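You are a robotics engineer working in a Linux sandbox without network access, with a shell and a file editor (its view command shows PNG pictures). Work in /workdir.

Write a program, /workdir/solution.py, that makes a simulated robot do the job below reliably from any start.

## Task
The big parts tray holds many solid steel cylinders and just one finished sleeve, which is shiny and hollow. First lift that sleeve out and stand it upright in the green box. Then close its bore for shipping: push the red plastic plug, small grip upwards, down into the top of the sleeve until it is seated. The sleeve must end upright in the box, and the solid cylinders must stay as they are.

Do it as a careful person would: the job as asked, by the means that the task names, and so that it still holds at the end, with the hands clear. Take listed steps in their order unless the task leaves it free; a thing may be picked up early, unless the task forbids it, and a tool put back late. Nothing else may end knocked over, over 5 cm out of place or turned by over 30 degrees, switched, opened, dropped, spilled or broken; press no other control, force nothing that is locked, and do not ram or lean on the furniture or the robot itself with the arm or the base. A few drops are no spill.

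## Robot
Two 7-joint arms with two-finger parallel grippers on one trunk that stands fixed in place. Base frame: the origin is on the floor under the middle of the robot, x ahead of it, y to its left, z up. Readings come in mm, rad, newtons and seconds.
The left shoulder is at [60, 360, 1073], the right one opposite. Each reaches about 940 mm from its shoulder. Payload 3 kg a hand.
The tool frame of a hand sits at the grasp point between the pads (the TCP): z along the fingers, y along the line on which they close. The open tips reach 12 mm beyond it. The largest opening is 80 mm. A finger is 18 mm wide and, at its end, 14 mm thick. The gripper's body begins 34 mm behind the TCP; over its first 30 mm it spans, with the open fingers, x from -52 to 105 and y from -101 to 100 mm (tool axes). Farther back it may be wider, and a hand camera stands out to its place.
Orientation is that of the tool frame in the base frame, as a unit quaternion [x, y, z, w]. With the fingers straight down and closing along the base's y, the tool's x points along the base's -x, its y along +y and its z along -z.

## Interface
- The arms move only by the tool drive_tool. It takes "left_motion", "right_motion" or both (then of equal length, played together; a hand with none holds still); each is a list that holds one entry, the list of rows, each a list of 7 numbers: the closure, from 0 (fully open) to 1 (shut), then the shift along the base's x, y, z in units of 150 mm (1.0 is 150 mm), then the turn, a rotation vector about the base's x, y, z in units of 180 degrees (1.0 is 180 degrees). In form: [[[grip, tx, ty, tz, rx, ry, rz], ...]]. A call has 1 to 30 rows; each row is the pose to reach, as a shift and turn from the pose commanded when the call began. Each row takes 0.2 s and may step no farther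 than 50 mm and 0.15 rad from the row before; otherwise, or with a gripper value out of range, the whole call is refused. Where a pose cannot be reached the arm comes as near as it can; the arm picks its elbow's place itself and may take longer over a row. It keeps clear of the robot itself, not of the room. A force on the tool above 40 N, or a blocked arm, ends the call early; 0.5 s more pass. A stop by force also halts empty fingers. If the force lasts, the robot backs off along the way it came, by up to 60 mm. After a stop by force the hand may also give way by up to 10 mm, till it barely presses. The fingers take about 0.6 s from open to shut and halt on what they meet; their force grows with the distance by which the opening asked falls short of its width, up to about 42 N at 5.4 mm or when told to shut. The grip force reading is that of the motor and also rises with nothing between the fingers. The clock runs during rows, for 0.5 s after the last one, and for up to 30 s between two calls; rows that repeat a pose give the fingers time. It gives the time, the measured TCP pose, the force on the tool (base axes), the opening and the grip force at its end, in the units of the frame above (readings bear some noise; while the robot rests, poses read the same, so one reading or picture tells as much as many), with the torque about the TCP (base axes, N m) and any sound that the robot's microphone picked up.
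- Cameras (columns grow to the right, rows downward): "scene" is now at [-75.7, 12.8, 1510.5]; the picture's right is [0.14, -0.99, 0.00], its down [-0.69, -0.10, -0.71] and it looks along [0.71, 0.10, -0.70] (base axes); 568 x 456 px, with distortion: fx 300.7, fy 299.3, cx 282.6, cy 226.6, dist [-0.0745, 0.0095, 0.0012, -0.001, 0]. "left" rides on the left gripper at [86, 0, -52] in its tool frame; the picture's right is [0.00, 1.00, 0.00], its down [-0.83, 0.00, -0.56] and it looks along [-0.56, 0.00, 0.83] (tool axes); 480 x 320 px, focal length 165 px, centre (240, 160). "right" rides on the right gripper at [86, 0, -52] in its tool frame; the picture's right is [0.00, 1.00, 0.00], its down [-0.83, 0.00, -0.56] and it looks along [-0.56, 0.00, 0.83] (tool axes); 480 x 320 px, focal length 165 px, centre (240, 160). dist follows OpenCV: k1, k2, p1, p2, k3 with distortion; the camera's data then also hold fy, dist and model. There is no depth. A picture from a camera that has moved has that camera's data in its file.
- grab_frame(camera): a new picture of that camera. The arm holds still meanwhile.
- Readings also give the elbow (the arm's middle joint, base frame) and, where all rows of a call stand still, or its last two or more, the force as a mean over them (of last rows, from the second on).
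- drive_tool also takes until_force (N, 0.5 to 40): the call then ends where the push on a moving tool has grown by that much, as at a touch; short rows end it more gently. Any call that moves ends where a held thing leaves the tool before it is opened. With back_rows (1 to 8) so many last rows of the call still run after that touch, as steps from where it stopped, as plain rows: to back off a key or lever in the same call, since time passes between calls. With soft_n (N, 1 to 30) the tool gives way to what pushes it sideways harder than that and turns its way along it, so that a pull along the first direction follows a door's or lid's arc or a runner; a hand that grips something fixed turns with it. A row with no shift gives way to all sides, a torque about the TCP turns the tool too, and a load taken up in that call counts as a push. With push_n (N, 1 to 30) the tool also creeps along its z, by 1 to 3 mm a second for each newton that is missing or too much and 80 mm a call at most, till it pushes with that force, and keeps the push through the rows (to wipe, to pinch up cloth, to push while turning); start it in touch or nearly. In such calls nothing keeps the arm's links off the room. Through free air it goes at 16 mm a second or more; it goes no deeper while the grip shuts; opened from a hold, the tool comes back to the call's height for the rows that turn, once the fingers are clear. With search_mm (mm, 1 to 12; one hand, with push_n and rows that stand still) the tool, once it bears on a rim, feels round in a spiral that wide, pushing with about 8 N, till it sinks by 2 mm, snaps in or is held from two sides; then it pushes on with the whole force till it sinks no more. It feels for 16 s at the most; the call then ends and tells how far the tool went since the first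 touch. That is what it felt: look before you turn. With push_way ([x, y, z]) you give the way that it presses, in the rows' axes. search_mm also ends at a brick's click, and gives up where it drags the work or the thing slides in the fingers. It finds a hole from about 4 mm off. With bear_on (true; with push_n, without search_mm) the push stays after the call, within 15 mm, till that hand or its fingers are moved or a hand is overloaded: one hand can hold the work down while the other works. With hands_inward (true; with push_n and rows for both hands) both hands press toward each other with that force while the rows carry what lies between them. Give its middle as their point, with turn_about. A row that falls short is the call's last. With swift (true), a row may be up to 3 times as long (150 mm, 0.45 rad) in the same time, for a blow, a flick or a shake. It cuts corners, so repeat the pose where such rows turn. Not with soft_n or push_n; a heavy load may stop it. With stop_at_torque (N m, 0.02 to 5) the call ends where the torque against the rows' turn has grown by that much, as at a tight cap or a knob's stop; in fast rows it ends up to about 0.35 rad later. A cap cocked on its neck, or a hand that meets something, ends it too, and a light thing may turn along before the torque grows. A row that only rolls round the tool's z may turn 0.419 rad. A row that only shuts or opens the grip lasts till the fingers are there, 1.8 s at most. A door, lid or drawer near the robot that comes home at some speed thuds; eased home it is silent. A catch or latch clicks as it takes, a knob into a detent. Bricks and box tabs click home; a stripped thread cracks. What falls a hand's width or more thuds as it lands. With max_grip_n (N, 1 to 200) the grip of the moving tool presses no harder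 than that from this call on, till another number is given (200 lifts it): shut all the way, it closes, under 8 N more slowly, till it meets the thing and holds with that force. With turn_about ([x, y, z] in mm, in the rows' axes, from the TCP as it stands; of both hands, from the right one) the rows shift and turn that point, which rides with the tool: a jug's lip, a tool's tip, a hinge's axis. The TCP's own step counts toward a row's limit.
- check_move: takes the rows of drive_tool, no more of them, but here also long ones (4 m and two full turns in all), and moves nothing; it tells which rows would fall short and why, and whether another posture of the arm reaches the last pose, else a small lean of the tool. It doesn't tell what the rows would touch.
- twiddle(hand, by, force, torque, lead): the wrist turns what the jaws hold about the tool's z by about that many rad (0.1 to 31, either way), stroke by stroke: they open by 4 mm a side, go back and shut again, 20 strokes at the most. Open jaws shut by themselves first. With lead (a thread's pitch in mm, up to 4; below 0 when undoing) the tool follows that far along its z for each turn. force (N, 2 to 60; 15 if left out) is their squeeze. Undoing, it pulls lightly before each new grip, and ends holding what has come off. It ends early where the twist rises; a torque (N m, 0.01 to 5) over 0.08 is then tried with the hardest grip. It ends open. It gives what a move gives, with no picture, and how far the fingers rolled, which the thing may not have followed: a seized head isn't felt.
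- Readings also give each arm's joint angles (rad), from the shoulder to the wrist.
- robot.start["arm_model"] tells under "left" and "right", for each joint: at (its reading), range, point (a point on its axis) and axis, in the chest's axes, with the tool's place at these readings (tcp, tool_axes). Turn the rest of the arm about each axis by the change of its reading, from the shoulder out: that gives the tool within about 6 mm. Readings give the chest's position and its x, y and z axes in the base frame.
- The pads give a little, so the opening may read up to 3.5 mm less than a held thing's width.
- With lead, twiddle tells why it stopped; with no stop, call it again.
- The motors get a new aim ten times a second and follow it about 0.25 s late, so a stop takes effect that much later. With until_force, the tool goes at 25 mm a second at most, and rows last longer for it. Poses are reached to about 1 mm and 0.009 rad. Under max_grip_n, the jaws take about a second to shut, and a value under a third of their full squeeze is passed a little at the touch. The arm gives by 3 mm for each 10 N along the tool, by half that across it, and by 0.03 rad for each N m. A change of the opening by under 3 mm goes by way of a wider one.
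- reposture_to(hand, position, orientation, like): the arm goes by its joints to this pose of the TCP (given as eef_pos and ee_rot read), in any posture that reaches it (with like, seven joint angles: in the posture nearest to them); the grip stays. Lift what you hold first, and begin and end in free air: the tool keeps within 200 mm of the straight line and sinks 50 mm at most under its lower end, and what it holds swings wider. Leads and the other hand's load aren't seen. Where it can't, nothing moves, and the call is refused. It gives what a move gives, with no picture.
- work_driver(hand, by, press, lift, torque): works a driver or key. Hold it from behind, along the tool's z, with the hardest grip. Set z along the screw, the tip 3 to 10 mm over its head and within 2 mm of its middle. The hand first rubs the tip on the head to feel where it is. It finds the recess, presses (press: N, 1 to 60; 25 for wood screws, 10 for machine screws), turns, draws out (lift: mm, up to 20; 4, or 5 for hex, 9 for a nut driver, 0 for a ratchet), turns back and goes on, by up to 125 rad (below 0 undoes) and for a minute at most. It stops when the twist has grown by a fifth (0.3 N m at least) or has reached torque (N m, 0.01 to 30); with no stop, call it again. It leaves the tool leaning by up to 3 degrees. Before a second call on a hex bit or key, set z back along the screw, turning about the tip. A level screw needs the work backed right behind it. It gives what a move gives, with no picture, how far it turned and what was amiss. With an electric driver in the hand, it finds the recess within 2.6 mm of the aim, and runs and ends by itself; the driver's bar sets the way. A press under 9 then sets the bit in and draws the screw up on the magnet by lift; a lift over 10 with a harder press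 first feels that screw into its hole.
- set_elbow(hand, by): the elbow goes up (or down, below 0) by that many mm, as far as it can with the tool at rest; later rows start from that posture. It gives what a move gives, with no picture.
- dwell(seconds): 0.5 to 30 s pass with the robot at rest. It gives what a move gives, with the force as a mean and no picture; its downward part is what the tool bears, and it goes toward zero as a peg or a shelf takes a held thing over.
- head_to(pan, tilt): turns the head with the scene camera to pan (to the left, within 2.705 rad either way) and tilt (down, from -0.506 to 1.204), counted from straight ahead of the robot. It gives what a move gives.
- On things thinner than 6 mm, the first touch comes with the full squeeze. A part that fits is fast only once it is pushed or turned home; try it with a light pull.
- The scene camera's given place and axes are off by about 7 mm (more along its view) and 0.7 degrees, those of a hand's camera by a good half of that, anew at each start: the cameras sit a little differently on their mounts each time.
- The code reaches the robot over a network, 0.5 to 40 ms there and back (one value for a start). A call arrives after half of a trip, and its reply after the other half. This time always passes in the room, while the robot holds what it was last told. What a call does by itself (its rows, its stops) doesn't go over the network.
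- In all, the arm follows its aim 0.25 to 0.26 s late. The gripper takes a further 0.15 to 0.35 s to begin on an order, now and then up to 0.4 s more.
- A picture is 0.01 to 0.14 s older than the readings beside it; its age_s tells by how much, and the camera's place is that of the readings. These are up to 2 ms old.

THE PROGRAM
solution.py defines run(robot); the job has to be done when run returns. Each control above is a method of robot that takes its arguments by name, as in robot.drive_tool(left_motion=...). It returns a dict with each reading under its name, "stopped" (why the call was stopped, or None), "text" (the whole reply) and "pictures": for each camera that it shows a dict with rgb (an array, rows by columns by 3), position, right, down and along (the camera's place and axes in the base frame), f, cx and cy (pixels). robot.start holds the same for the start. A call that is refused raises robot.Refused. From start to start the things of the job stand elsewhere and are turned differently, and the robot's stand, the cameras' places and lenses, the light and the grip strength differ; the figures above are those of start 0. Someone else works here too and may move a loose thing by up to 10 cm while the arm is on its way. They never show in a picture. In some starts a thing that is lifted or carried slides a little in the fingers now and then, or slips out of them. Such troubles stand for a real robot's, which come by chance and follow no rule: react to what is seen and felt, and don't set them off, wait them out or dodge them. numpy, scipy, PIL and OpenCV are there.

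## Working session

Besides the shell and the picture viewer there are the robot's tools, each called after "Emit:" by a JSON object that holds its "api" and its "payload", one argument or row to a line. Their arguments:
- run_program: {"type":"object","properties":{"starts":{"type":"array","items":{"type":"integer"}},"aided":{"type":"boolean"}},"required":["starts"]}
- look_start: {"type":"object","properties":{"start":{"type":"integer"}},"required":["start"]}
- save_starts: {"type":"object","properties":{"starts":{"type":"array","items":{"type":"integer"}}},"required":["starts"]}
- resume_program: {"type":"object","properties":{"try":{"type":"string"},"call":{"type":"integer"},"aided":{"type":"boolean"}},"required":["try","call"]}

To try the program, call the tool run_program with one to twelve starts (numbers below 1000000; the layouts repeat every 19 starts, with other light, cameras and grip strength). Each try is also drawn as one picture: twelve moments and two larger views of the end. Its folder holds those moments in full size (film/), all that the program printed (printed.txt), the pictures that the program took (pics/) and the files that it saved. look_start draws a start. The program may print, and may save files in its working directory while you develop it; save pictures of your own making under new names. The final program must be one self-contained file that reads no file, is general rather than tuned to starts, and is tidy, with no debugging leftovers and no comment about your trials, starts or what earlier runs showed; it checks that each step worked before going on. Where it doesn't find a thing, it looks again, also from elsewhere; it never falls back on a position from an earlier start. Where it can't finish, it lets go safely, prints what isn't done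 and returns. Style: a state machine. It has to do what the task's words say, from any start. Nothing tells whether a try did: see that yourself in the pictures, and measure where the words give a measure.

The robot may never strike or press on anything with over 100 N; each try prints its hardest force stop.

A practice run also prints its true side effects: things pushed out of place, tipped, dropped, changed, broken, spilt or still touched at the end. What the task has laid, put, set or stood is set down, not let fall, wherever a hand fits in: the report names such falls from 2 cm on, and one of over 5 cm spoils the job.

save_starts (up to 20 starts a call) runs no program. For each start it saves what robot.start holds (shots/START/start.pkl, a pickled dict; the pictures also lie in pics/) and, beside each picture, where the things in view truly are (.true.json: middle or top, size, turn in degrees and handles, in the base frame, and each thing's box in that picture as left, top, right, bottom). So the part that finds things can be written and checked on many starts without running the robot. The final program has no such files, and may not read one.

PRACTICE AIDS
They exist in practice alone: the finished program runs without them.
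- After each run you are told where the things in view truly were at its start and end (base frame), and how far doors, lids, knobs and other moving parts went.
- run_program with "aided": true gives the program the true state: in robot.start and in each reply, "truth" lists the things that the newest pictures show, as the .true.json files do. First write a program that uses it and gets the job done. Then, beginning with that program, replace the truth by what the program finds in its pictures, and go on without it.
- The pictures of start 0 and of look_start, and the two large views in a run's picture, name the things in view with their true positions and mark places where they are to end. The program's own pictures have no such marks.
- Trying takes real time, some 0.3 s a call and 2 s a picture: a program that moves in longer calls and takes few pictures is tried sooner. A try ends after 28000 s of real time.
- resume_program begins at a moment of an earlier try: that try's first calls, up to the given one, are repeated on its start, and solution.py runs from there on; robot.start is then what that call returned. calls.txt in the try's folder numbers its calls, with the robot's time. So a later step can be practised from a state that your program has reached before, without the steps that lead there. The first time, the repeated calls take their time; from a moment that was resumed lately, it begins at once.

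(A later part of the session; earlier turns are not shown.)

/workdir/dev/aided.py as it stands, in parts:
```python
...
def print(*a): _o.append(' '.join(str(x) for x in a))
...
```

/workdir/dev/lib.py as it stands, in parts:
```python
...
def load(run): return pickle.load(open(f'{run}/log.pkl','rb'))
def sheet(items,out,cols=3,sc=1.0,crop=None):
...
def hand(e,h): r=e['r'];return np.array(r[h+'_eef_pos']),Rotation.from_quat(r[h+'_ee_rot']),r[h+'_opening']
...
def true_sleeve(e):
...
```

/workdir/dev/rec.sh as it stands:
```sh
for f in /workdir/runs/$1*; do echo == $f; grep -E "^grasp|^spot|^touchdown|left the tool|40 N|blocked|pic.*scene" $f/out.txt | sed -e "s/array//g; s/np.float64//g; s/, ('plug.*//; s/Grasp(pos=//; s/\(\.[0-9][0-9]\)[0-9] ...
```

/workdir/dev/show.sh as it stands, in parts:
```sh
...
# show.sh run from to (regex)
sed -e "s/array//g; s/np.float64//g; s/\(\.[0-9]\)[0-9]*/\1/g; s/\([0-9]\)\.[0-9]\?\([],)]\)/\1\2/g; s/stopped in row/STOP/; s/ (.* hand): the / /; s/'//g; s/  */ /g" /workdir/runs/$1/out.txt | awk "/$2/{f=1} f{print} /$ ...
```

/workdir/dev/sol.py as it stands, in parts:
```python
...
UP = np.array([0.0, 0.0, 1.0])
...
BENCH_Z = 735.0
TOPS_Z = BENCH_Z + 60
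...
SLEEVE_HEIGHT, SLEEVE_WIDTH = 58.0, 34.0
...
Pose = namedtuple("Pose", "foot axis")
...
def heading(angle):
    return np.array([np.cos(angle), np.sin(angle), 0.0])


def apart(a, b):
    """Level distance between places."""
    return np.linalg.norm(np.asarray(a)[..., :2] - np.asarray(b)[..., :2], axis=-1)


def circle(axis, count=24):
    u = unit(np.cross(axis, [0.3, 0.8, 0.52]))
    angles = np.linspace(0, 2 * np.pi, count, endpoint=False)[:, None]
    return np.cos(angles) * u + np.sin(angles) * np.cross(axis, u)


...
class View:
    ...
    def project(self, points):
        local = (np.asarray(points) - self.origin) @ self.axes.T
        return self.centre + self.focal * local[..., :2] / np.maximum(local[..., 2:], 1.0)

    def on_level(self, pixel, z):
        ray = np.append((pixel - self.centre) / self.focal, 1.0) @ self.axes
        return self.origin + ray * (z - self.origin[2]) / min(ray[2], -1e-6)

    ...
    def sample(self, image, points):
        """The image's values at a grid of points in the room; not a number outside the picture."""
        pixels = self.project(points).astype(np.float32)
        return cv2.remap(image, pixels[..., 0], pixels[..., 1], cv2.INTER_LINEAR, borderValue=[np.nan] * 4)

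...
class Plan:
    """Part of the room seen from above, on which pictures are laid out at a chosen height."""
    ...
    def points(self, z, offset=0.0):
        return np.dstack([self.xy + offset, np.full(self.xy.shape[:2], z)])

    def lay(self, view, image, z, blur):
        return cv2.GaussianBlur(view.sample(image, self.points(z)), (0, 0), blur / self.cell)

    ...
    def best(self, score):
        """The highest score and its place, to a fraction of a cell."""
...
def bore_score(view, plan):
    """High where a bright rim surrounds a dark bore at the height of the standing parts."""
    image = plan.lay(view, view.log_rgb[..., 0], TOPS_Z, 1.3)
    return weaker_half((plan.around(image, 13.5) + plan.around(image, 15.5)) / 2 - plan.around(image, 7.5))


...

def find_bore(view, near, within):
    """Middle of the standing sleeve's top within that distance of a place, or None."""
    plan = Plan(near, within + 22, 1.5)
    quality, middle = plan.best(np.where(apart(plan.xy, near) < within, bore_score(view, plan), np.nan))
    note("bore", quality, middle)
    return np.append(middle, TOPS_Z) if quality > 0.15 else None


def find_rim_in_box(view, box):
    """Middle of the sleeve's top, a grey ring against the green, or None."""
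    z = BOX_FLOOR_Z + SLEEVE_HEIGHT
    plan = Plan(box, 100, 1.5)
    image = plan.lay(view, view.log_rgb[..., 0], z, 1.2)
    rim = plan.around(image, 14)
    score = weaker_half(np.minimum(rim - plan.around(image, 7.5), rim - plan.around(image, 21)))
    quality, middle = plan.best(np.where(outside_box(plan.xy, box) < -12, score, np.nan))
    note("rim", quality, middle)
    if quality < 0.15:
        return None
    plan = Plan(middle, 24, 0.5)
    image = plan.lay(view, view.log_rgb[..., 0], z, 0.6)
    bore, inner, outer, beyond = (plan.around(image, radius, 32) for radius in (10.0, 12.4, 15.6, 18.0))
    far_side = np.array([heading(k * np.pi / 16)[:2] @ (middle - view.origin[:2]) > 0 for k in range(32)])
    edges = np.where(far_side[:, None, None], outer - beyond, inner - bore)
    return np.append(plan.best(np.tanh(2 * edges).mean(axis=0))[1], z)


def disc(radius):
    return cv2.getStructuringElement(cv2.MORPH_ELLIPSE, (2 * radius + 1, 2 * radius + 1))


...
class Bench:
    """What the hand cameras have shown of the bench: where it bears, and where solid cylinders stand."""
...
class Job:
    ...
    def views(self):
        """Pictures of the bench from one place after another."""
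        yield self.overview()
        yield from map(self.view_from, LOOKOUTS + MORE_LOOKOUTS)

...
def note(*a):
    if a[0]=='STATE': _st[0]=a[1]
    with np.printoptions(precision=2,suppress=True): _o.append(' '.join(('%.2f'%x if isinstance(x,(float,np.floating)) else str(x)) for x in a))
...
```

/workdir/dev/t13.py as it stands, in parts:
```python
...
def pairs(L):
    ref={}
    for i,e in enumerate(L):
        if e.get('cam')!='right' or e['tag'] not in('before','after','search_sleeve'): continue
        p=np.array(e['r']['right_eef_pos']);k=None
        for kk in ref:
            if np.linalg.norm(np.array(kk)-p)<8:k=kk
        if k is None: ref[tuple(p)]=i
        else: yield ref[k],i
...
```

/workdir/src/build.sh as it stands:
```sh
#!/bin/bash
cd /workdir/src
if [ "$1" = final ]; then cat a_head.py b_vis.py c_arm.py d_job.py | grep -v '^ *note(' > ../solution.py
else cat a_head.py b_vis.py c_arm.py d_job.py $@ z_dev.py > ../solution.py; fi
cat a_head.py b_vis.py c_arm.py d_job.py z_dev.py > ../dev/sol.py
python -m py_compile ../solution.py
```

```bash
cd /workdir/dev; sed -n '84,97p;119,128p' ../runs/017_start7/out.txt | sed -e "s/array//g; s/np.float64//g; s/, ('plug.*//" | cut -c1-200; grep -n "125\.\|124\." ../runs/017_start7/calls.txt | cut -c1-400
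```

```text
   108.8 l [705.1, 107.6, 865.1] [22.0, -19.0, 0.0] F [0.1, 0.2, 1.2] op 78.10  
   110.2 l [705.2, 109.6, 814.7] [22.0, -19.0, 0.0] F [0.5, 0.2, -0.4] op 78.10  
   113.9 l [704.8, 107.5, 774.6] [22.0, -19.0, 0.0] F [0.1, -0.2, 0.3] op 78.10 {'until_force': 4} stopped in row 16 (left hand): the force on the tool changed by as much as was asked; the commanded p
short [-0.27 -1.13 19.77]
   115.8 l [703.9, 107.7, 774.9] [22.0, -19.0, 0.0] F [-2.4, -0.2, 0.6] op 58.00  
   117.9 l [705.7, 107.1, 863.5] [22.0, -20.0, -0.0] F [0.6, -0.5, -2.4] op 58.00  
   119.5 r [698.4, -398.7, 982.5] [0.0, 0.0, 0.0] F [-0.3, 0.2, 0.2] op 80.00  
   120.4 r [698.4, -398.7, 982.5] [0.0, 0.0, 0.0] F [0.4, 0.0, 0.5] op 80.00  
STATE after
   121.7 r [759.2, -399.0, 980.7] [0.0, 0.0, -0.0] F [-1.0, -0.2, 0.1] op 80.00  
   pic 21 right [('eeve', [708.0, 108.0, 841.0], 90)
STATE close
   125.5 r [738.7, -61.1, 929.7] [23.0, -12.0, 3.0] F [8.3, -32.0, 7.5] op 56.00  
   126.2 r [738.9, -61.6, 929.5] [23.0, -13.0, 3.0] F [6.3, -32.1, 7.1] op 56.00  
   142.5 r [738.7, -61.1, 929.2] [23.0, -13.0, 3.0] F [8.1, -33.4, 6.8] op 47.90  
STATE after
   143.4 l [704.3, 129.6, 866.6] [24.0, -19.0, -3.0] F [-0.5, 2.3, -2.9] op 58.00  stopped in row 2 (left hand): the force on the tool passed its limit at 44 N (the readings are from after the stop) (
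   146.9 l [479.9, 478.2, 1032.4] [-0.0, 0.0, -0.0] F [-0.3, 0.1, 0.6] op 79.70  
   150.0 r [450.6, -39.3, 986.0] [0.0, -0.0, 1.0] F [-0.7, -1.1, 0.5] op 80.00  
   pic 24 right [('eeve', [695.0, 141.0, 752.0], 90)
   152.6 r [449.3, 169.1, 978.8] [-0.0, 0.0, -0.0] F [0.7, 0.0, 0.1] op 80.00  
   pic 25 right [('eeve', [695.0, 141.0, 752.0], 90)
   155.5 r [670.7, 42.0, 978.6] [-0.0, 0.0, -0.0] F [-0.5, 0.2, 0.0] op 80.00  
   pic 26 right [('eeve', [695.0, 141.0, 752.0], 90)
74:74 125.5 s drive_tool
```

View /workdir/runs/017_start7/film.png

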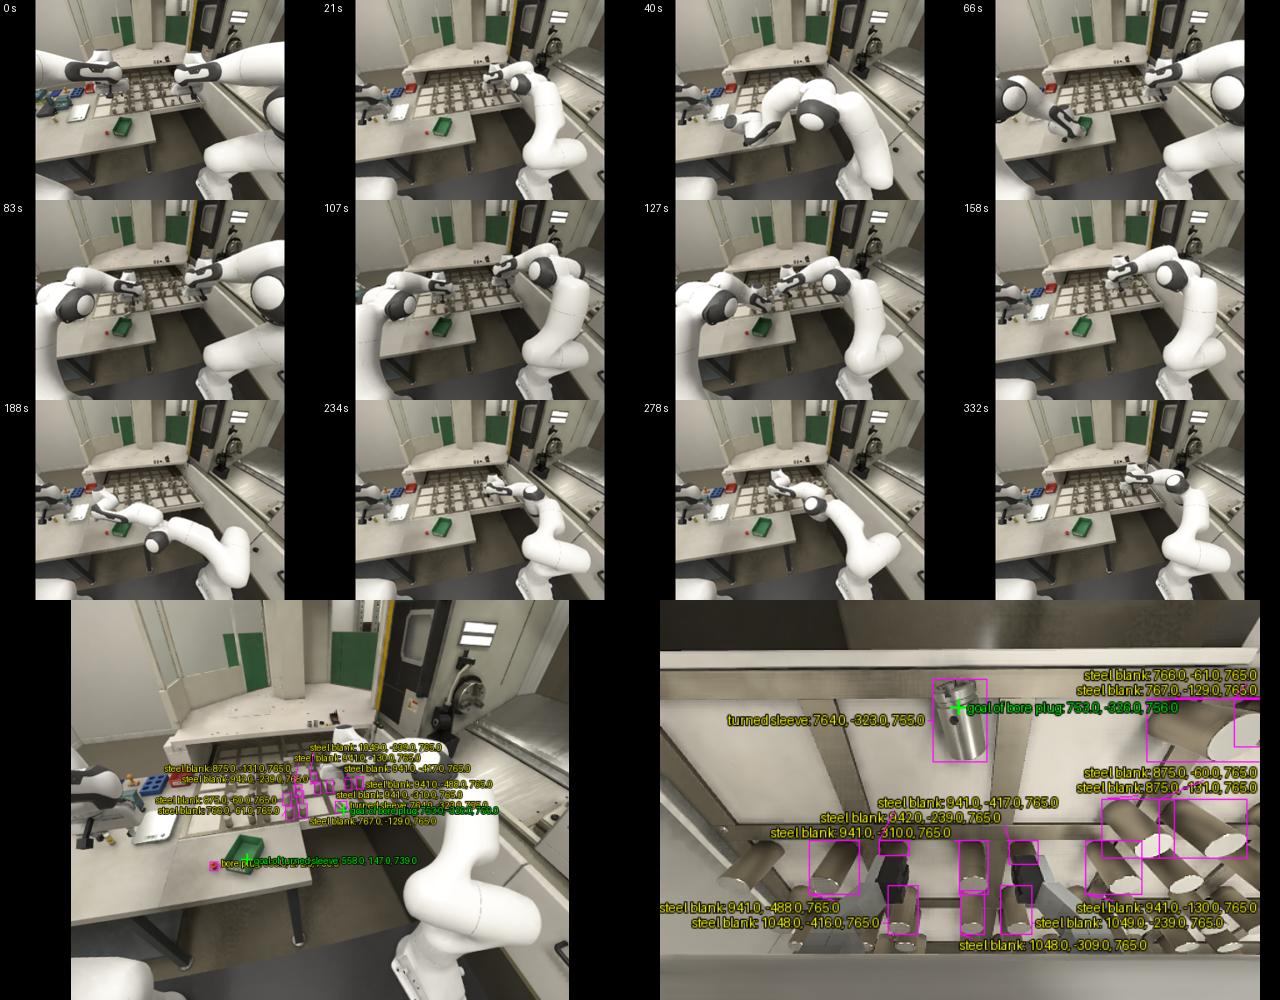

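```bash
cd /workdir/dev; cat > t21.py <<'E'
from lib import *
from sol import *
import glob,warnings;warnings.simplefilter('ignore')
ZL=BENCH_Z+32
def cues(view,near,half,yaw):
    a,n=heading(yaw),heading(yaw+np.pi/2);s=np.arange(-half-55,half+56.)
    P=np.append(near[:2],ZL)+s[None,:,None]*a+s[:,None,None]*n
    rgb=view.sample(view.log_rgb,P);bad=np.isnan(rgb[...,0]);rgb=np.nan_to_num(rgb,nan=4.)
    I=cv2.GaussianBlur(rgb[...,0],(0,0),.8);B=cv2.GaussianBlur(I,(0,0),1.3)
    def at(im,u,w=0): return np.roll(im,(-w,-u),(0,1))
    def mean(im,lu,lw): return cv2.blur(im,(lu,lw))
    def most(im,lu,lw): return cv2.dilate(im,np.ones((lw,lu)))
    prof=mean(I,29,1);ac=np.abs(at(prof,0,2)-at(prof,0,-2));streak=mean(ac,1,23)
    al=np.abs(at(I,2)-at(I,-2))
    hole=np.minimum(at(B,6),at(B,-6))-B
    spot=np.minimum(hole,np.maximum(at(B,0,6),at(B,0,-6))-B)
    ridge=np.minimum(at(I,3),at(I,-3))-I
    Q=mean(I,7,1);w=np.abs(at(Q,0,2)-at(Q,0,-2))
    side=mean(np.abs(at(I,0,2)-at(I,0,-2)),45,1)
    F=dict(streak=at(streak,-11),rough=at(mean(al,27,23),-11),hole=at(most(spot,3,27),8),groove=at(most(mean(np.clip(ridge,-.03,.2),1,19),7,1),20),
      foot=at(mean(al,1,23),-29),crown=at(mean(al,11,23),24),sides=np.sqrt(at(side,-4,16)*at(side,-4,-16)),
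      tint=mean(np.abs(rgb[...,0]-rgb[...,2])+np.abs(rgb[...,0]-rgb[...,1]),45,25),beyond=at(mean(w,1,23),-38),
      shine=at(most(prof,1,13)+most(-prof,1,31),-11),arch=at(mean(prof,1,15)-(at(prof,0,14)+at(prof,0,-14))/2,-11)+.15,
      neck=at(mean(al,1,23),1),foot2=np.sqrt(at(mean(al,1,9),-29,8)*at(mean(al,1,9),-29,-8)),
      g2=np.sqrt(at(most(mean(al,3,9),5,1),19,9)*at(most(mean(al,3,9),5,1),19,-9)))
    ok=mean(bad.astype(np.float32),71,41)<.01;c=np.s_[55:-55,55:-55]
    return list(F),np.array([np.log(np.maximum(f[c],0)+.02) for f in F.values()]),ok[c],P[c]
def cases():
    for r in sorted(glob.glob('../runs/01[2457]_*')+glob.glob('../runs/01[89]_*')+glob.glob('../runs/02*')):
        if not os.path.exists(r+'/log.pkl'): continue
        L,get=views(r);seen=[]
        for i,e in enumerate(L):
            if e.get('cam') not in('left','right') or e['tag'] not in('close','approach_sleeve','fetch'): continue
            v=get(i);c,a=true_sleeve(e)
            if c is not None and a is None: continue
            if abs(v.origin[2]-935)>25 or hand(e,e['cam'])[2]<50: continue
            aim=v.origin+[40,0,0]
            if c is not None and (c[2]>790 or .25<abs(a[2])<.9): continue
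            ly=c is not None and a[2]<.5 and apart(c,aim)<90
            if c is not None and a[2]<.5 and not ly and apart(c,aim)<150: continue
            key=(ly,*(np.round(aim[:2]/12)))
            if key in seen: continue
            seen.append(key)
            yield r[8:]+':%d'%i,v,aim,(c,a) if ly else None,c
if __name__=='__main__':
    rng=np.random.default_rng(0);D=[]
    for name,v,aim,T,c0 in cases():
        X=[];Y=[]
        for yaw in np.radians(np.arange(0,360,10)):
            names,F,ok,P=cues(v,aim,100,yaw);lab=np.zeros(ok.shape)
            if T:
                c,a=T;aa=heading(np.arctan2(a[1],a[0]));ax=v.on_level(v.project(c),ZL);e=P-(ax+((c-ax)@aa)*aa)
                du,dw=e@aa,e@np.cross(UP,aa);da=np.degrees(np.arccos(np.clip(heading(yaw)@aa,-1,1)))
                lab[(abs(du)<6)&(abs(dw)<5)&(da<16)]=-1;lab[(abs(du)<1.6)&(abs(dw)<1.6)&(da<5.1)]=1
            elif c0 is not None and apart(c0,aim)>25: lab[apart(P,c0)<70]=-1
            pre=F[0]-F[1]+F[2]+F[3]+.5*F[4]-.5*F[7];pre=np.where(ok&(lab==0),pre,-99)
            keep=ok&((lab==1)|((lab==0)&((pre>np.percentile(pre,99.7))|(rng.random(ok.shape)<.002))))
            X.append(F[:,keep].T);Y.append(lab[keep])
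        D.append((name,np.vstack(X).astype(np.float32),np.concatenate(Y)))
    pickle.dump((names,D),open('/tmp/lf.pkl','wb'));print(len(D),sum(d[2].sum()>0 for d in D))
E
time python t21.py; cat > t22.py <<'E'
from lib import *
names,D=pickle.load(open('/tmp/lf.pkl','rb'))
X=np.vstack([d[1] for d in D]).astype(float);Y=np.concatenate([d[2] for d in D])
rng=np.random.default_rng(0);k=(Y>0)|(rng.random(len(Y))<.3);X,Y=X[k],Y[k];print(X.shape,Y.sum())
def fit(idx):
    A=np.column_stack([X[:,idx]+2,np.ones(len(X))]);w=np.zeros(A.shape[1]);W=np.where(Y>0,3,1.)
    for _ in range(16):
        p=1/(1+np.exp(-np.clip(A@w,-40,40)));w-=np.linalg.solve((A.T*(W*p*(1-p)))@A+1e-1*np.eye(len(w)),A.T@(W*(p-Y))+1e-1*w)
    p=np.clip(1/(1+np.exp(-A@w)),1e-9,1-1e-9);return w,-(W*(Y*np.log(p)+(1-Y)*np.log(1-p))).sum()
sel=[]
for n in range(9):
    k=min((k for k in range(len(names)) if k not in sel),key=lambda k:fit(sel+[k])[1]);sel.append(k);w,l=fit(sel)
    S=[((d[1][:,sel]+2)@w[:-1]+w[-1],d[2]) for d in D]
    pos=np.array([(s[y>0].max(),s[y==0].max()) for s,y in S if y.sum()]);neg=np.array([s.max() for s,y in S if not y.sum()])
    print(names[k],w.round(1),round(l),'wrong',(pos[:,0]<pos[:,1]).sum(),'pos',np.sort(pos[:,0])[:4].round(1),np.median(pos[:,0]).round(1),'neg',np.sort(neg)[-4:].round(1))
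print([(d[0],round(s[y>0].max(),1),round(s[y==0].max(),1)) for d,(s,y) in zip(D,S) if y.sum() and (s[y>0].max()<2 or s[y>0].max()<s[y==0].max())])
E
python t22.py | sed 's/np.float64//g'
```

```text
129 51
(242174, 14) 571.0
arch [ 3.4 -7.9] 6973 wrong 46 pos [-5.1 -4.7 -4.6 -4.5] -2.9 neg [-0.8 -0.7 -0.5 -0.4]
hole [  4.4   2.7 -12.5] 5059 wrong 13 pos [-5.1 -4.8 -4.5 -4.4] -1.3 neg [1.1 1.4 1.8 2.1]
rough [  5.6   4.   -4.8 -18.8] 3044 wrong 10 pos [-4.  -3.8 -3.4 -3.3] 0.8 neg [2.1 2.2 2.4 2.9]
groove [  5.3   3.4  -4.8   2.4 -15.3] 2205 wrong 4 pos [-2.9 -2.6 -1.8 -1.6] 2.3 neg [0.9 1.4 2.2 2.5]
foot2 [  4.5   2.9  -5.1   2.2   1.9 -13.9] 1748 wrong 3 pos [-2.7 -1.4 -0.9 -0.6] 3.5 neg [0.3 0.6 1.1 1.3]
tint [  5.2   2.7  -5.1   2.2   2.2  -2.3 -15.6] 1641 wrong 4 pos [-2.9 -1.6 -0.7 -0.5] 3.9 neg [-0.5  0.2  0.5  0.8]
sides [  4.9   2.6  -5.3   2.2   1.9  -3.    2.3 -15.7] 1512 wrong 3 pos [-1.8 -0.8 -0.7 -0.4] 3.9 neg [-0.5 -0.3 -0.   1.4]
streak [  3.7   2.2  -5.7   1.9   1.9  -3.5   2.3   1.6 -14.9] 1437 wrong 3 pos [-1.3 -0.6 -0.5 -0.3] 3.7 neg [-0.8 -0.7 -0.7 -0.5]
shine [  6.    2.4  -6.    1.7   2.   -3.8   2.6   6.2  -5.8 -11. ] 1164 wrong 2 pos [-0.5 -0.3 -0.2  0.1] 4.4 neg [-0.6 -0.2  0.5  0.6]
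[('017_start24:14', (1.7), (1.2)), ('017_start24:22', (0.5), (0.4)), ('017_start24:35', (0.9), (-1.4)), ('017_start24:42', (1.1), (-3.3)), ('017_start24:45', (0.1), (-0.0)), ('017_start24:46', (1.8), (-1.2)), ('017_start24:48', (1.7), (-0.8)), ('017_start24:49', (-0.2), (1.6)), ('017_start7:20', (-0.5), (-1.0)), ('017_start7:45', (-0.3), (2.5))]
real	1m4.734s
user	1m3.541s
sys	0m1.175s
```

```bash
cd /workdir/dev; cat > t23.py <<'E'
from lib import *
from sol import *
import sys
it=[]
for nm in sys.argv[1:]:
    r,i=nm.split(':');i=int(i);L,get=views('../runs/'+r);v=get(i);c,a=true_sleeve(L[i])
    if c is None: c=v.origin+[40,0,0]
    pl=Plan(c,65,.5);O=np.nan_to_num(v.sample(v.rgb,pl.points(767.))).clip(0,255).astype(np.uint8).copy()
    if a is not None:
        p=lambda q:tuple(np.int32((v.on_level(v.project(q),767.)[:2]-pl.xy[0,0])/.5))
        cv2.circle(O,p(c+[0,0,15]),2,(255,0,0),-1);cv2.circle(O,p(c+29*a+[0,0,15]),2,(0,255,0),-1)
    it.append((nm[4:]+' %s'%(np.round(a,1) if a is not None else ''),O))
sheet(it,'/tmp/a.png',cols=5)
E
python t23.py 017_start24:{14,22,35,42,45,46,48,49} 017_start7:{20,45}
```

```text
(no output)
```

View /tmp/a.png

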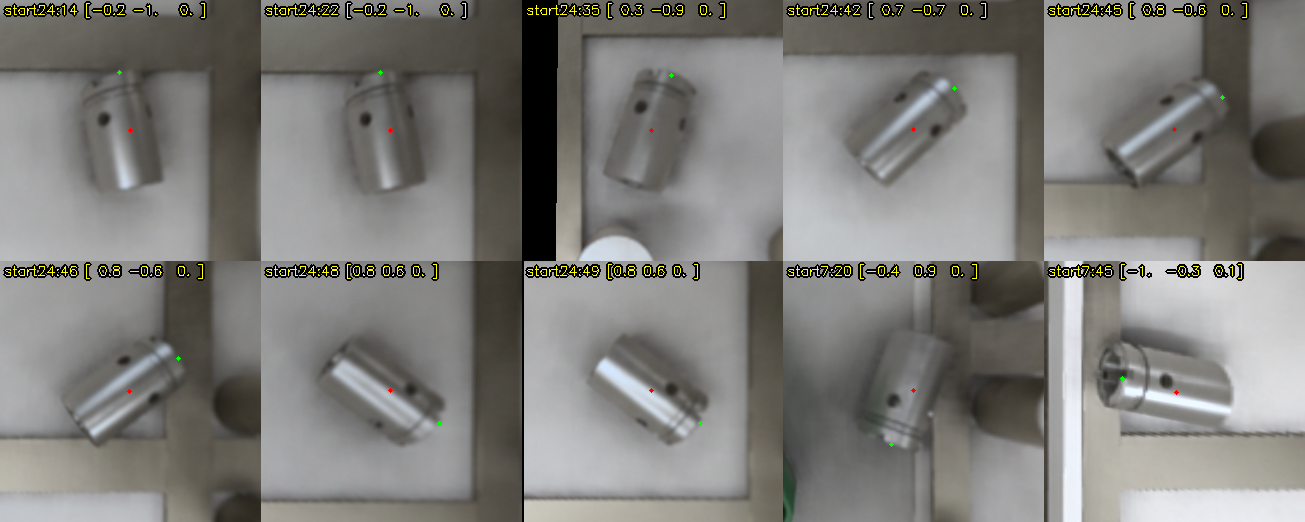

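```bash
cd /workdir/dev; sed -i 's/lab\[(abs(du)<6)&(abs(dw)<5)&(da<16)\]=-1;lab\[(abs(du)<1.6)&(abs(dw)<1.6)&(da<5.1)\]=1/lab[(abs(du)<10)\&(abs(dw)<8)\&(da<21)]=-1;lab[(abs(du)<4.6)\&(abs(dw)<3.6)\&(da<7)]=1/' t21.py; python t21.py; cat > t22.py <<'E'
from lib import *
names,D=pickle.load(open('/tmp/lf.pkl','rb'));rng=np.random.default_rng(0)
N=np.vstack([d[1][d[2]==0] for d in D]).astype(float);N=N[rng.random(len(N))<.35]
def fit(idx,P):
    X=np.vstack([P,N]);Y=np.r_[np.ones(len(P)),np.zeros(len(N))]
    A=np.column_stack([X[:,idx]+2,np.ones(len(X))]);w=np.zeros(A.shape[1]);W=np.where(Y>0,3,1.)
    for _ in range(18):
        p=1/(1+np.exp(-np.clip(A@w,-40,40)));R=np.r_[np.ones(len(idx))*2,.001];w-=np.linalg.solve((A.T*(W*p*(1-p)))@A+np.diag(R),A.T@(W*(p-Y))+R*w)
    return w
for use in ('arch hole rough groove foot2 tint sides streak','arch hole rough groove foot tint sides','streak hole rough groove foot tint sides','arch hole rough groove foot2 tint','arch hole rough groove foot2 sides'):
    sel=[names.index(n) for n in use.split()];w0=dict(arch=3.7,hole=2.2,rough=-5.7,groove=1.9,foot2=1.9,foot=1.9,tint=-3.5,sides=2.3,streak=1.6);w=np.array([w0[n] for n in use.split()]+[0])
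    for it in range(2):
        P=np.vstack([x[np.argsort(-(x[:,sel]@w[:-1]))[:8]] for x in(d[1][d[2]>0] for d in D if d[2].sum())]);w=fit(sel,P)
    S=[((d[1][:,sel]+2)@w[:-1]+w[-1],d[2]) for d in D]
    pos=np.array([(s[y>0].max(),s[y==0].max()) for s,y in S if y.sum()]);neg=np.array([s.max() for s,y in S if not y.sum()])
    print(use,w.round(1),'margin',np.sort(pos[:,0]-pos[:,1])[:3].round(1),'pos',np.sort(pos[:,0])[:4].round(1),np.median(pos[:,0]).round(1),'neg',np.sort(neg)[-4:].round(1))
E
python t22.py
```

```text
129 51
arch hole rough groove foot2 tint sides streak [  4.6   3.1  -6.3   3.3   2.2  -3.2   2.    1.5 -16.8] margin [2.  3.3 3.4] pos [-0.4 -0.2  0.6  1.3] 5.6 neg [-1.4 -0.6 -0.3 -0.2]
arch hole rough groove foot tint sides [  6.    3.8  -6.    3.8   2.1  -3.    2.1 -18.8] margin [2.9 3.1 3.4] pos [-0.5  0.   0.3  0.8] 5.5 neg [-1.1 -0.2  0.1  1.6]
streak hole rough groove foot tint sides [  2.9   1.6  -6.3   3.9   2.1  -2.6   2.2 -11.1] margin [-0.4  0.4  0.7] pos [-3.4 -1.9 -1.  -0.9] 2.4 neg [-1.9 -1.1 -0.6 -0.2]
arch hole rough groove foot2 tint [  6.2   3.9  -5.8   4.    2.8  -2.5 -18.2] margin [2.6 2.9 3.1] pos [-1.3 -0.2  0.8  0.9] 5.8 neg [-0.6  1.   1.   1.4]
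arch hole rough groove foot2 sides [  5.5   4.2  -6.1   3.8   2.2   1.4 -17. ] margin [2.2 2.8 3. ] pos [-1.4 -0.8  0.8  0.9] 5.2 neg [0.  0.5 1.6 2.3]
```

```bash
cd /workdir/dev; cat > t24.py <<'E'
from lib import *
from sol import *
import glob,warnings;warnings.simplefilter('ignore')
pl=Bench().plan
def change(view,earlier,plan,mode):
    now,before=(plan.lay(v,v.log_rgb,BENCH_Z+20,2.0) for v in(view,earlier))
    a,b=now[...,0],before[...,0];a=a-np.nanmedian(a-b)
    gap=a-np.clip(a,cv2.erode(b,disc(2)),cv2.dilate(b,disc(2)))
    grey=np.abs(now[...,0]-now[...,1])<.2
    g=np.tanh(6*np.abs(gap))*grey
    if mode==1: g=np.tanh(np.abs(gap)*np.where((gap>0)&(before[...,1]-b<.2),1.5,8))*grey
    if mode==2:
        rough=cv2.dilate(a,disc(3))-cv2.erode(a,disc(3));g=g*np.tanh(3*rough)
    return cv2.GaussianBlur(g,(0,0),5)
for r in sorted(glob.glob('../runs/01[457]_*')):
    L,get=views(r);ref=[get(i) for i in range(2,7)];i=7
    while i<len(L)-4:
        if all(L[i+k]['tag']=='after' and L[i+k]['cam']=='right' and np.linalg.norm(np.array(L[i+k]['r']['right_eef_pos'])-L[2+k]['r']['right_eef_pos'])<15 for k in range(5)):
            vs=[get(i+k) for k in range(5)];c=[true_sleeve(L[i+k]) for k in range(5)];c,a=([x for x in c if x[0] is not None]or[(None,None)])[-1];o=''
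            if c is not None and c[2]>700:
              for mode in(0,1,2):
                M=np.array([change(v,e,pl,mode) for v,e in zip(vs,ref)]);W=np.array([1/(1+(apart(pl.xy,v.origin)/280)**2)**2 for v in vs])*np.isfinite(M)
                S=(np.nansum(M*W,0)/(W.sum(0)+.15)).astype(np.float32);pk=(S==cv2.dilate(S,disc(20)))&(S>.02);P,q=pl.xy[pk],S[pk];k=np.argsort(-q);P,q=P[k],q[k]
                d=apart(P,c);j=np.argmax(d<50) if (d<50).any() else -1
                o+=' | #%d %.2f d%2.0f other %.2f'%(j,q[j],d[j],q[d>50].max(initial=0))
              print(r[8:],i,c.astype(int),'L' if a is None or a[2]<.5 else 'S',o)
            i+=5
        else: i+=1
E
python t24.py
```

```text
014_start40 10 [349 190 752] L  | #0 0.71 d24 other 0.41 | #0 0.74 d27 other 0.19 | #0 0.58 d24 other 0.19
014_start41 10 [ 726 -404  752] L  | #0 0.74 d 9 other 0.54 | #0 0.76 d11 other 0.09 | #0 0.63 d12 other 0.07
014_start43 10 [ 788 -121  752] L  | #0 0.72 d25 other 0.06 | #0 0.74 d27 other 0.06 | #0 0.60 d25 other 0.05
015_start40 10 [403 213 752] L  | #0 0.70 d15 other 0.45 | #0 0.70 d20 other 0.49 | #0 0.59 d10 other 0.33
015_start40 23 [522 315 752] L  | #2 0.64 d20 other 0.78 | #2 0.61 d23 other 0.75 | #0 0.50 d19 other 0.39
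015_start41 10 [ 724 -393  752] L  | #0 0.72 d11 other 0.54 | #0 0.74 d12 other 0.07 | #0 0.61 d11 other 0.05
015_start43 10 [785 -99 752] L  | #0 0.69 d25 other 0.47 | #0 0.71 d29 other 0.23 | #0 0.58 d24 other 0.20
015_start43 24 [ 795 -337  752] L  | #0 0.74 d23 other 0.47 | #0 0.76 d23 other 0.23 | #0 0.65 d26 other 0.21
015_start43 39 [ 769 -490  752] L  | #0 0.76 d18 other 0.47 | #0 0.78 d20 other 0.22 | #0 0.58 d16 other 0.20
017_start16 14 [555  80 768] S  | #0 0.55 d 9 other 0.44 | #0 0.58 d12 other 0.22 | #0 0.43 d18 other 0.17
017_start16 40 [555  80 768] S  | #0 0.55 d10 other 0.42 | #0 0.58 d12 other 0.21 | #0 0.42 d19 other 0.16
017_start16 62 [555  80 768] S  | #0 0.55 d 9 other 0.45 | #0 0.58 d12 other 0.22 | #0 0.42 d18 other 0.18
017_start24 17 [ 787 -345  752] L  | #0 0.74 d19 other 0.45 | #0 0.76 d21 other 0.23 | #0 0.49 d19 other 0.18
017_start24 27 [ 743 -152  752] L  | #0 0.78 d17 other 0.06 | #0 0.80 d18 other 0.02 | #0 0.58 d16 other 0.03
017_start24 37 [ 772 -342  752] L  | #0 0.77 d17 other 0.45 | #0 0.81 d15 other 0.23 | #0 0.59 d24 other 0.18
017_start28 16 [552  72 768] S  | #-1 0.02 d454 other 0.74 | #-1 0.02 d381 other 0.60 | #-1 0.02 d510 other 0.35
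017_start28 28 [357 162 756] L  | #2 0.48 d17 other 0.89 | #2 0.45 d19 other 0.88 | #0 0.48 d17 other 0.39
017_start28 38 [357 162 756] L  | #3 0.53 d15 other 0.89 | #2 0.50 d17 other 0.88 | #0 0.52 d15 other 0.48
017_start46 16 [ 824 -116  764] S  | #1 0.65 d19 other 0.70 | #0 0.69 d22 other 0.33 | #0 0.44 d19 other 0.20
017_start46 28 [ 801 -446  752] L  | #0 0.71 d22 other 0.71 | #0 0.73 d24 other 0.33 | #0 0.56 d20 other 0.20
017_start46 38 [ 731 -156  757] L  | #1 0.66 d14 other 0.68 | #0 0.63 d16 other 0.05 | #0 0.57 d12 other 0.03
017_start47 16 [393  96 764] S  | #0 0.83 d 4 other 0.58 | #0 0.86 d 4 other 0.25 | #0 0.68 d 2 other 0.13
017_start47 32 [527  27 768] S  | #-1 0.02 d342 other 0.59 | #-1 0.02 d407 other 0.43 | #1 0.35 d14 other 0.37
017_start47 50 [528  26 768] S  | #-1 0.02 d315 other 0.59 | #-1 0.02 d646 other 0.42 | #1 0.32 d16 other 0.39
017_start7 14 [706 109 752] L  | #1 0.70 d23 other 0.73 | #0 0.71 d27 other 0.36 | #0 0.52 d16 other 0.22
017_start7 24 [695 141 752] L  | #1 0.66 d25 other 0.73 | #0 0.66 d28 other 0.36 | #0 0.53 d24 other 0.22
017_start7 34 [ 806 -314  752] L  | #-1 0.02 d806 other 0.64 | #0 0.58 d18 other 0.15 | #0 0.48 d14 other 0.12
```

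```bash
cd /workdir/dev; cat > t25.py <<'E'
import glob,re,numpy as np,sys
for r in sorted(sum((glob.glob('/workdir/runs/'+p+'*') for p in sys.argv[1:]),[])):
    o=[];slip=None;prev=None;last=None
    for l in open(r+'/out.txt'):
        m=re.match(r'\s+([\d.]+) ([lr]) \[(.*?)\].* op ([\d.]+)',l)
        if m:
            p=np.array(eval(m[3]))
            if 'left the tool' in l: slip=(p,np.linalg.norm((p-prev)[:2]),pop,last)
            prev=p;pop=float(m[4])
        m=re.search(r"\('eeve', (\[.*?\]), (\d+)\)",l)
        if m:
            last=int(m[2])
            if slip and slip[2]>20:
                c=np.array(eval(m[1]));o.append('%s%s z%.0f->%s d%.0f'%('L' if slip[3]>40 else 'S','mv' if slip[1]>20 else '',slip[0][2],'L' if last>40 else 'S',np.linalg.norm((c-slip[0])[:2])))
            slip=None
    if o: print(r[-11:],' | '.join(o))
E
python t25.py 012 015 017; grep -h "^short" ../runs/017*/out.txt | tr '\n' ' '
```

```text
012_start10 Smv z867->L d67
012_start13 S z864->S d5 | Smv z866->L d136
012_start15 Smv z866->L d140
012_start22 Smv z862->L d39
012_start24 Smv z864->L d127
015_start40 S z854->L d54 | L z861->L d15 | Lmv z865->S d61 | L z843->L d4 | L z837->L d15
015_start43 L z865->L d66 | L z864->L d88 | L z866->L d39 | S z856->L d57
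015_start44 S z863->L d43 | L z856->L d16
017_start24 S z865->L d39 | L z852->L d12 | L z865->L d87 | Lmv z866->L d25
017_start47 S z865->S d4
short [-0.56  0.15  1.52] short [-0.45  0.56 -1.03] short [ 0.19  0.39 -0.38] short [-0.23 -1.08  0.62] short [-0.11  0.11  0.57] short [1.   1.44 0.42] short [ 0.5  0.4 43.5] short [ 21.  -11.9 101.7] short [ 121.5 -111.5  144.7] short [-1.1  0.4 43.1] short [-1.   0.8 43.3] short [-0.68 -0.18  0.54] short [-0.44  0.68 -0.38] short [0.2 0.4 0.7] short [-0.01  0.51 -0.03] short [-0.41  0.05  0.87] short [-0.27 -1.13 19.77] short [  30.53 -186.03   89.77] short [-1.06  0.24 -1.33] short [-0.64 -0.65 -1.03] short [-0.21 -0.15 -0.53] short [-0.34  0.11  0.57] 
```

```bash
cd /workdir/src; python - <<'E'
s=open('b_vis.py').read()
a=s.index('def find_bore');b=s.index('def find_rim_in_box')
s=s[:a]+'''def change_score(view, earlier, plan):
    """High where something grey and uneven has appeared since an earlier picture from the same place."""
    now, before = (plan.lay(v, v.log_rgb, BENCH_Z + 20, 2.0) for v in (view, earlier))
    unseen = np.isnan(now + before).any(axis=2)
    level = np.nanmedian(now - before)
    red, green, was = (np.where(unseen, 0, layer) for layer in (now[..., 0], now[..., 1], before[..., 0] + level))
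    change = np.abs(red - np.clip(red, cv2.erode(was, disc(2)), cv2.dilate(was, disc(2))))
    uneven = cv2.morphologyEx(red, cv2.MORPH_GRADIENT, disc(3))
    score = np.tanh(6 * change) * np.tanh(3 * uneven) * (np.abs(red - green) < 0.2)
    return np.where(unseen, np.nan, cv2.GaussianBlur(score, (0, 0), 5))


def find_bore(view, near, within):
    """Middle of the standing sleeve's top within that distance of a place, or None."""
    plan = Plan(near, within + 22, 1.5)
    quality, middle = plan.best(np.where(apart(plan.xy, near) < within, bore_score(view, plan), np.nan))
    note("bore", quality, middle)
    return np.append(middle, TOPS_Z) if quality > 0.15 else None


def lying_score(log_rgb):
    """Log odds of a sleeve that lies with its top to the right, in an image with a cell to the millimetre."""
    def at(image, along, across=0):
        return np.roll(image, (-across, -along), (0, 1))

    def most(image, length, width):
        return cv2.dilate(image, np.ones((width, length)))

    def dip(image, reach):
        return np.minimum(at(image, reach), at(image, -reach)) - image

    red, green, blue = np.moveaxis(np.nan_to_num(log_rgb, nan=4.0), 2, 0)
    sharp, soft = (cv2.GaussianBlur(red, (0, 0), blur) for blur in (0.8, 1.5))
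    lengthwise, crosswise = np.abs(at(sharp, 2) - at(sharp, -2)), np.abs(at(sharp, 0, 2) - at(sharp, 0, -2))
    wall = at(cv2.blur(sharp, (29, 1)), -11)
    end, side = cv2.blur(lengthwise, (1, 9)), cv2.blur(crosswise, (45, 1))
    sheen = cv2.blur(wall, (1, 15)) - (at(wall, 0, 14) + at(wall, 0, -14)) / 2 + 0.15
    streaks = cv2.blur(np.abs(at(wall, 0, 2) - at(wall, 0, -2)), (1, 23))
    roughness = at(cv2.blur(lengthwise, (27, 23)), -11)
    hole = at(most(np.minimum(dip(soft, 6), np.maximum(at(soft, 0, 6), at(soft, 0, -6)) - soft), 3, 27), 8)
    groove = at(most(cv2.blur(np.clip(dip(sharp, 3), -0.03, 0.2), (1, 19)), 7, 1), 20)
    foot = np.sqrt(np.abs(at(end, -29, 8) * at(end, -29, -8)))
    flanks = np.sqrt(np.abs(at(side, -4, 16) * at(side, -4, -16)))
    tint = cv2.blur(np.abs(red - green) + np.abs(red - blue), (45, 25))
    cues = ((sheen, 4.6), (streaks, 1.5), (roughness, -6.3), (hole, 3.1), (groove, 3.3), (foot, 2.2), (flanks, 2.0),
            (tint, -3.2))
    score = sum(weight * np.log(np.maximum(cue, 0) + 0.02) for cue, weight in cues) - 2.4
    return np.where(most(np.isnan(log_rgb[..., 0]).astype(np.uint8), 65, 35), -99.0, score)


def find_lying_sleeve(view, near, within, floor):
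    """Log odds and pose of the likeliest lying sleeve near a place."""
    axis_z, surface_z = floor + SLEEVE_WIDTH / 2, floor + SLEEVE_WIDTH - 2

    def best_for(yaw, centre, half):
        steps = np.arange(-half - 36.0, half + 37.0)
        points = np.append(centre[:2], surface_z) + steps[:, None] * heading(yaw)
        points = points + steps[:, None, None] * heading(yaw + np.pi / 2)
        score = lying_score(view.sample(view.log_rgb, points))[36:-36, 36:-36]
        return score.max(), yaw, points[36:-36, 36:-36].reshape(-1, 3)[score.argmax()]

    _, yaw, place = max((best_for(yaw, near, within) for yaw in np.radians(range(0, 360, 10))), key=lambda b: b[0])
    odds, yaw, place = max((best_for(yaw + k * 0.04, place, 4) for k in range(-3, 4)), key=lambda b: b[0])
    axis, middle = heading(yaw), view.on_level(view.project(place), axis_z)
    note("lying", odds, middle, np.degrees(yaw))
    return odds, Pose(middle + ((place - middle) @ axis - SLEEVE_HEIGHT / 2) * axis, axis)


'''+s[b:]
open('b_vis.py','w').write(s)
E
./build.sh; cd ../dev; cat > t26.py <<'E'
from t21 import *
import sol,time
E=[];R=[]
for name,v,aim,T,c0 in cases():
    t0=time.time();o,p=find_lying_sleeve(v,aim,100,BENCH_Z);c=p.foot+29*p.axis;dt=time.time()-t0
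    plan=Plan(aim,137,1.5);S=bore_score(v,plan);q,m=plan.best(np.where(apart(plan.xy,aim)<115,S,np.nan))
    if T:
        e=c-T[0];E.append([o,e@T[1],e@np.cross(UP,T[1]),np.degrees(np.arctan2(np.cross(T[1],p.axis)[2],T[1]@p.axis)),q,apart(m,T[0]),apart(m,aim)]);
    elif c0 is not None and apart(c0,aim)<115: R.append(('S',name,o,q,apart(m,c0),apart(c0,aim),apart(c,c0)))
    else: R.append(('N',name,o,q,0,apart(m,aim),0))
E=np.array(E);np.set_printoptions(precision=1,suppress=True,linewidth=150);print(dt)
print('odds',np.sort(E[:,0])[:10]);[print(n,np.percentile(E[:,k],[0,5,50,95,100])) for k,n in((1,'along'),(2,'across'),(3,'deg'))]
print('false rings in lying pics',[(round(a,2),int(b),int(c)) for a,b,c in E[np.argsort(-E[:,4])][:10,4:].tolist()])
for k in 'SN':
    X=[r for r in R if r[0]==k];print(k,len(X),'lying odds',[(r[1][4:],round(float(r[2]),1),int(r[5]),int(r[6])) for r in sorted(X,key=lambda r:-r[2])[:5]])
    print('  ring',[(r[1][4:],round(float(r[3]),2),int(r[4]),int(r[5])) for r in sorted(X,key=lambda r:r[3]*(1 if k=='S' else -1))[:7]],'off',[(r[1][4:],round(float(r[3]),2),int(r[4])) for r in X if r[4]>6])
E
python t26.py
```

```text
0.2997868061065674
odds [-0.4 -0.   0.3  0.6  0.6  1.8  2.2  2.3  2.3  2.5]
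along [-2.  -1.6 -0.1  1.8 11. ]
across [-5.1 -3.7 -0.4  1.9  3.3]
deg [-9.5 -5.5 -1.   4.   7.3]
false rings in lying pics [(0.47, 107, 80), (0.45, 26, 25), (0.43, 24, 28), (0.43, 25, 25), (0.38, 25, 25), (0.37, 115, 88), (0.37, 35, 7), (0.36, 26, 40), (0.34, 22, 44), (0.34, 113, 113)]
S 63 lying odds [('start28:4', 0.1, 5, 87), ('start28:10', -0.5, 39, 104), ('start47:14', -1.0, 7, 30), ('start46:11', -1.1, 32, 105), ('start47:69', -1.2, 26, 54)]
  ring [('start20:4', 0.21, 2, 9), ('start43:37', 0.23, 1, 8), ('start40:21', 0.26, 3, 3), ('start47:22', 0.28, 3, 12), ('start46:21', 0.31, 112, 59), ('start24:12', 0.32, 2, 2), ('start7:4', 0.32, 1, 7)] off [('start13:7', 0.37, 111), ('start13:11', 0.33, 112), ('start43:22', 0.32, 117), ('start44:8', 0.42, 6), ('start46:11', 0.37, 105), ('start46:21', 0.31, 112), ('start47:9', 0.36, 106), ('start47:12', 0.34, 130), ('start47:13', 0.34, 112), ('start47:14', 0.34, 104), ('start7:10', 0.38, 38)]
N 13 lying odds [('start13:15', -2.0, 109, 0), ('start15:16', -2.2, 57, 0), ('start15:24', -2.9, 63, 0), ('start15:14', -3.2, 31, 0), ('start15:18', -3.8, 43, 0)]
  ring [('start22:15', 0.41, 0, 3), ('start13:15', 0.41, 0, 109), ('start22:11', 0.39, 0, 7), ('start22:13', 0.36, 0, 1), ('start24:16', 0.35, 0, 67), ('start22:9', 0.34, 0, 13), ('start15:14', 0.31, 0, 31)] off []
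```

```bash
cd /workdir/dev; cat > t27.py <<'E'
from t21 import *
F=[];T_=[]
for name,v,aim,T,c0 in cases():
    plan=Plan(aim,137,1.5);S=bore_score(v,plan);st=T is None and c0 is not None
    crop=lambda m:np.nan_to_num(v.sample(v.rgb,Plan(m,36,.55).points(795.))).clip(0,255).astype(np.uint8)
    q,m=plan.best(np.where((apart(plan.xy,aim)<115)&((apart(plan.xy,c0)>10) if st else True),S,np.nan));F.append((q,name[9:],crop(m)))
    if st and apart(c0,aim)<100:
        q,m=plan.best(np.where(apart(plan.xy,c0)<6,S,np.nan));T_.append((q,name[9:],crop(m)))
F.sort(key=lambda f:-f[0]);T_.sort(key=lambda f:f[0])
sheet([('%.2f %s'%f[:2],f[2]) for f in F[:44:2]+T_[:44:2]],'/tmp/a.png',cols=11)
E
python t27.py
```

```text
(no output)
```

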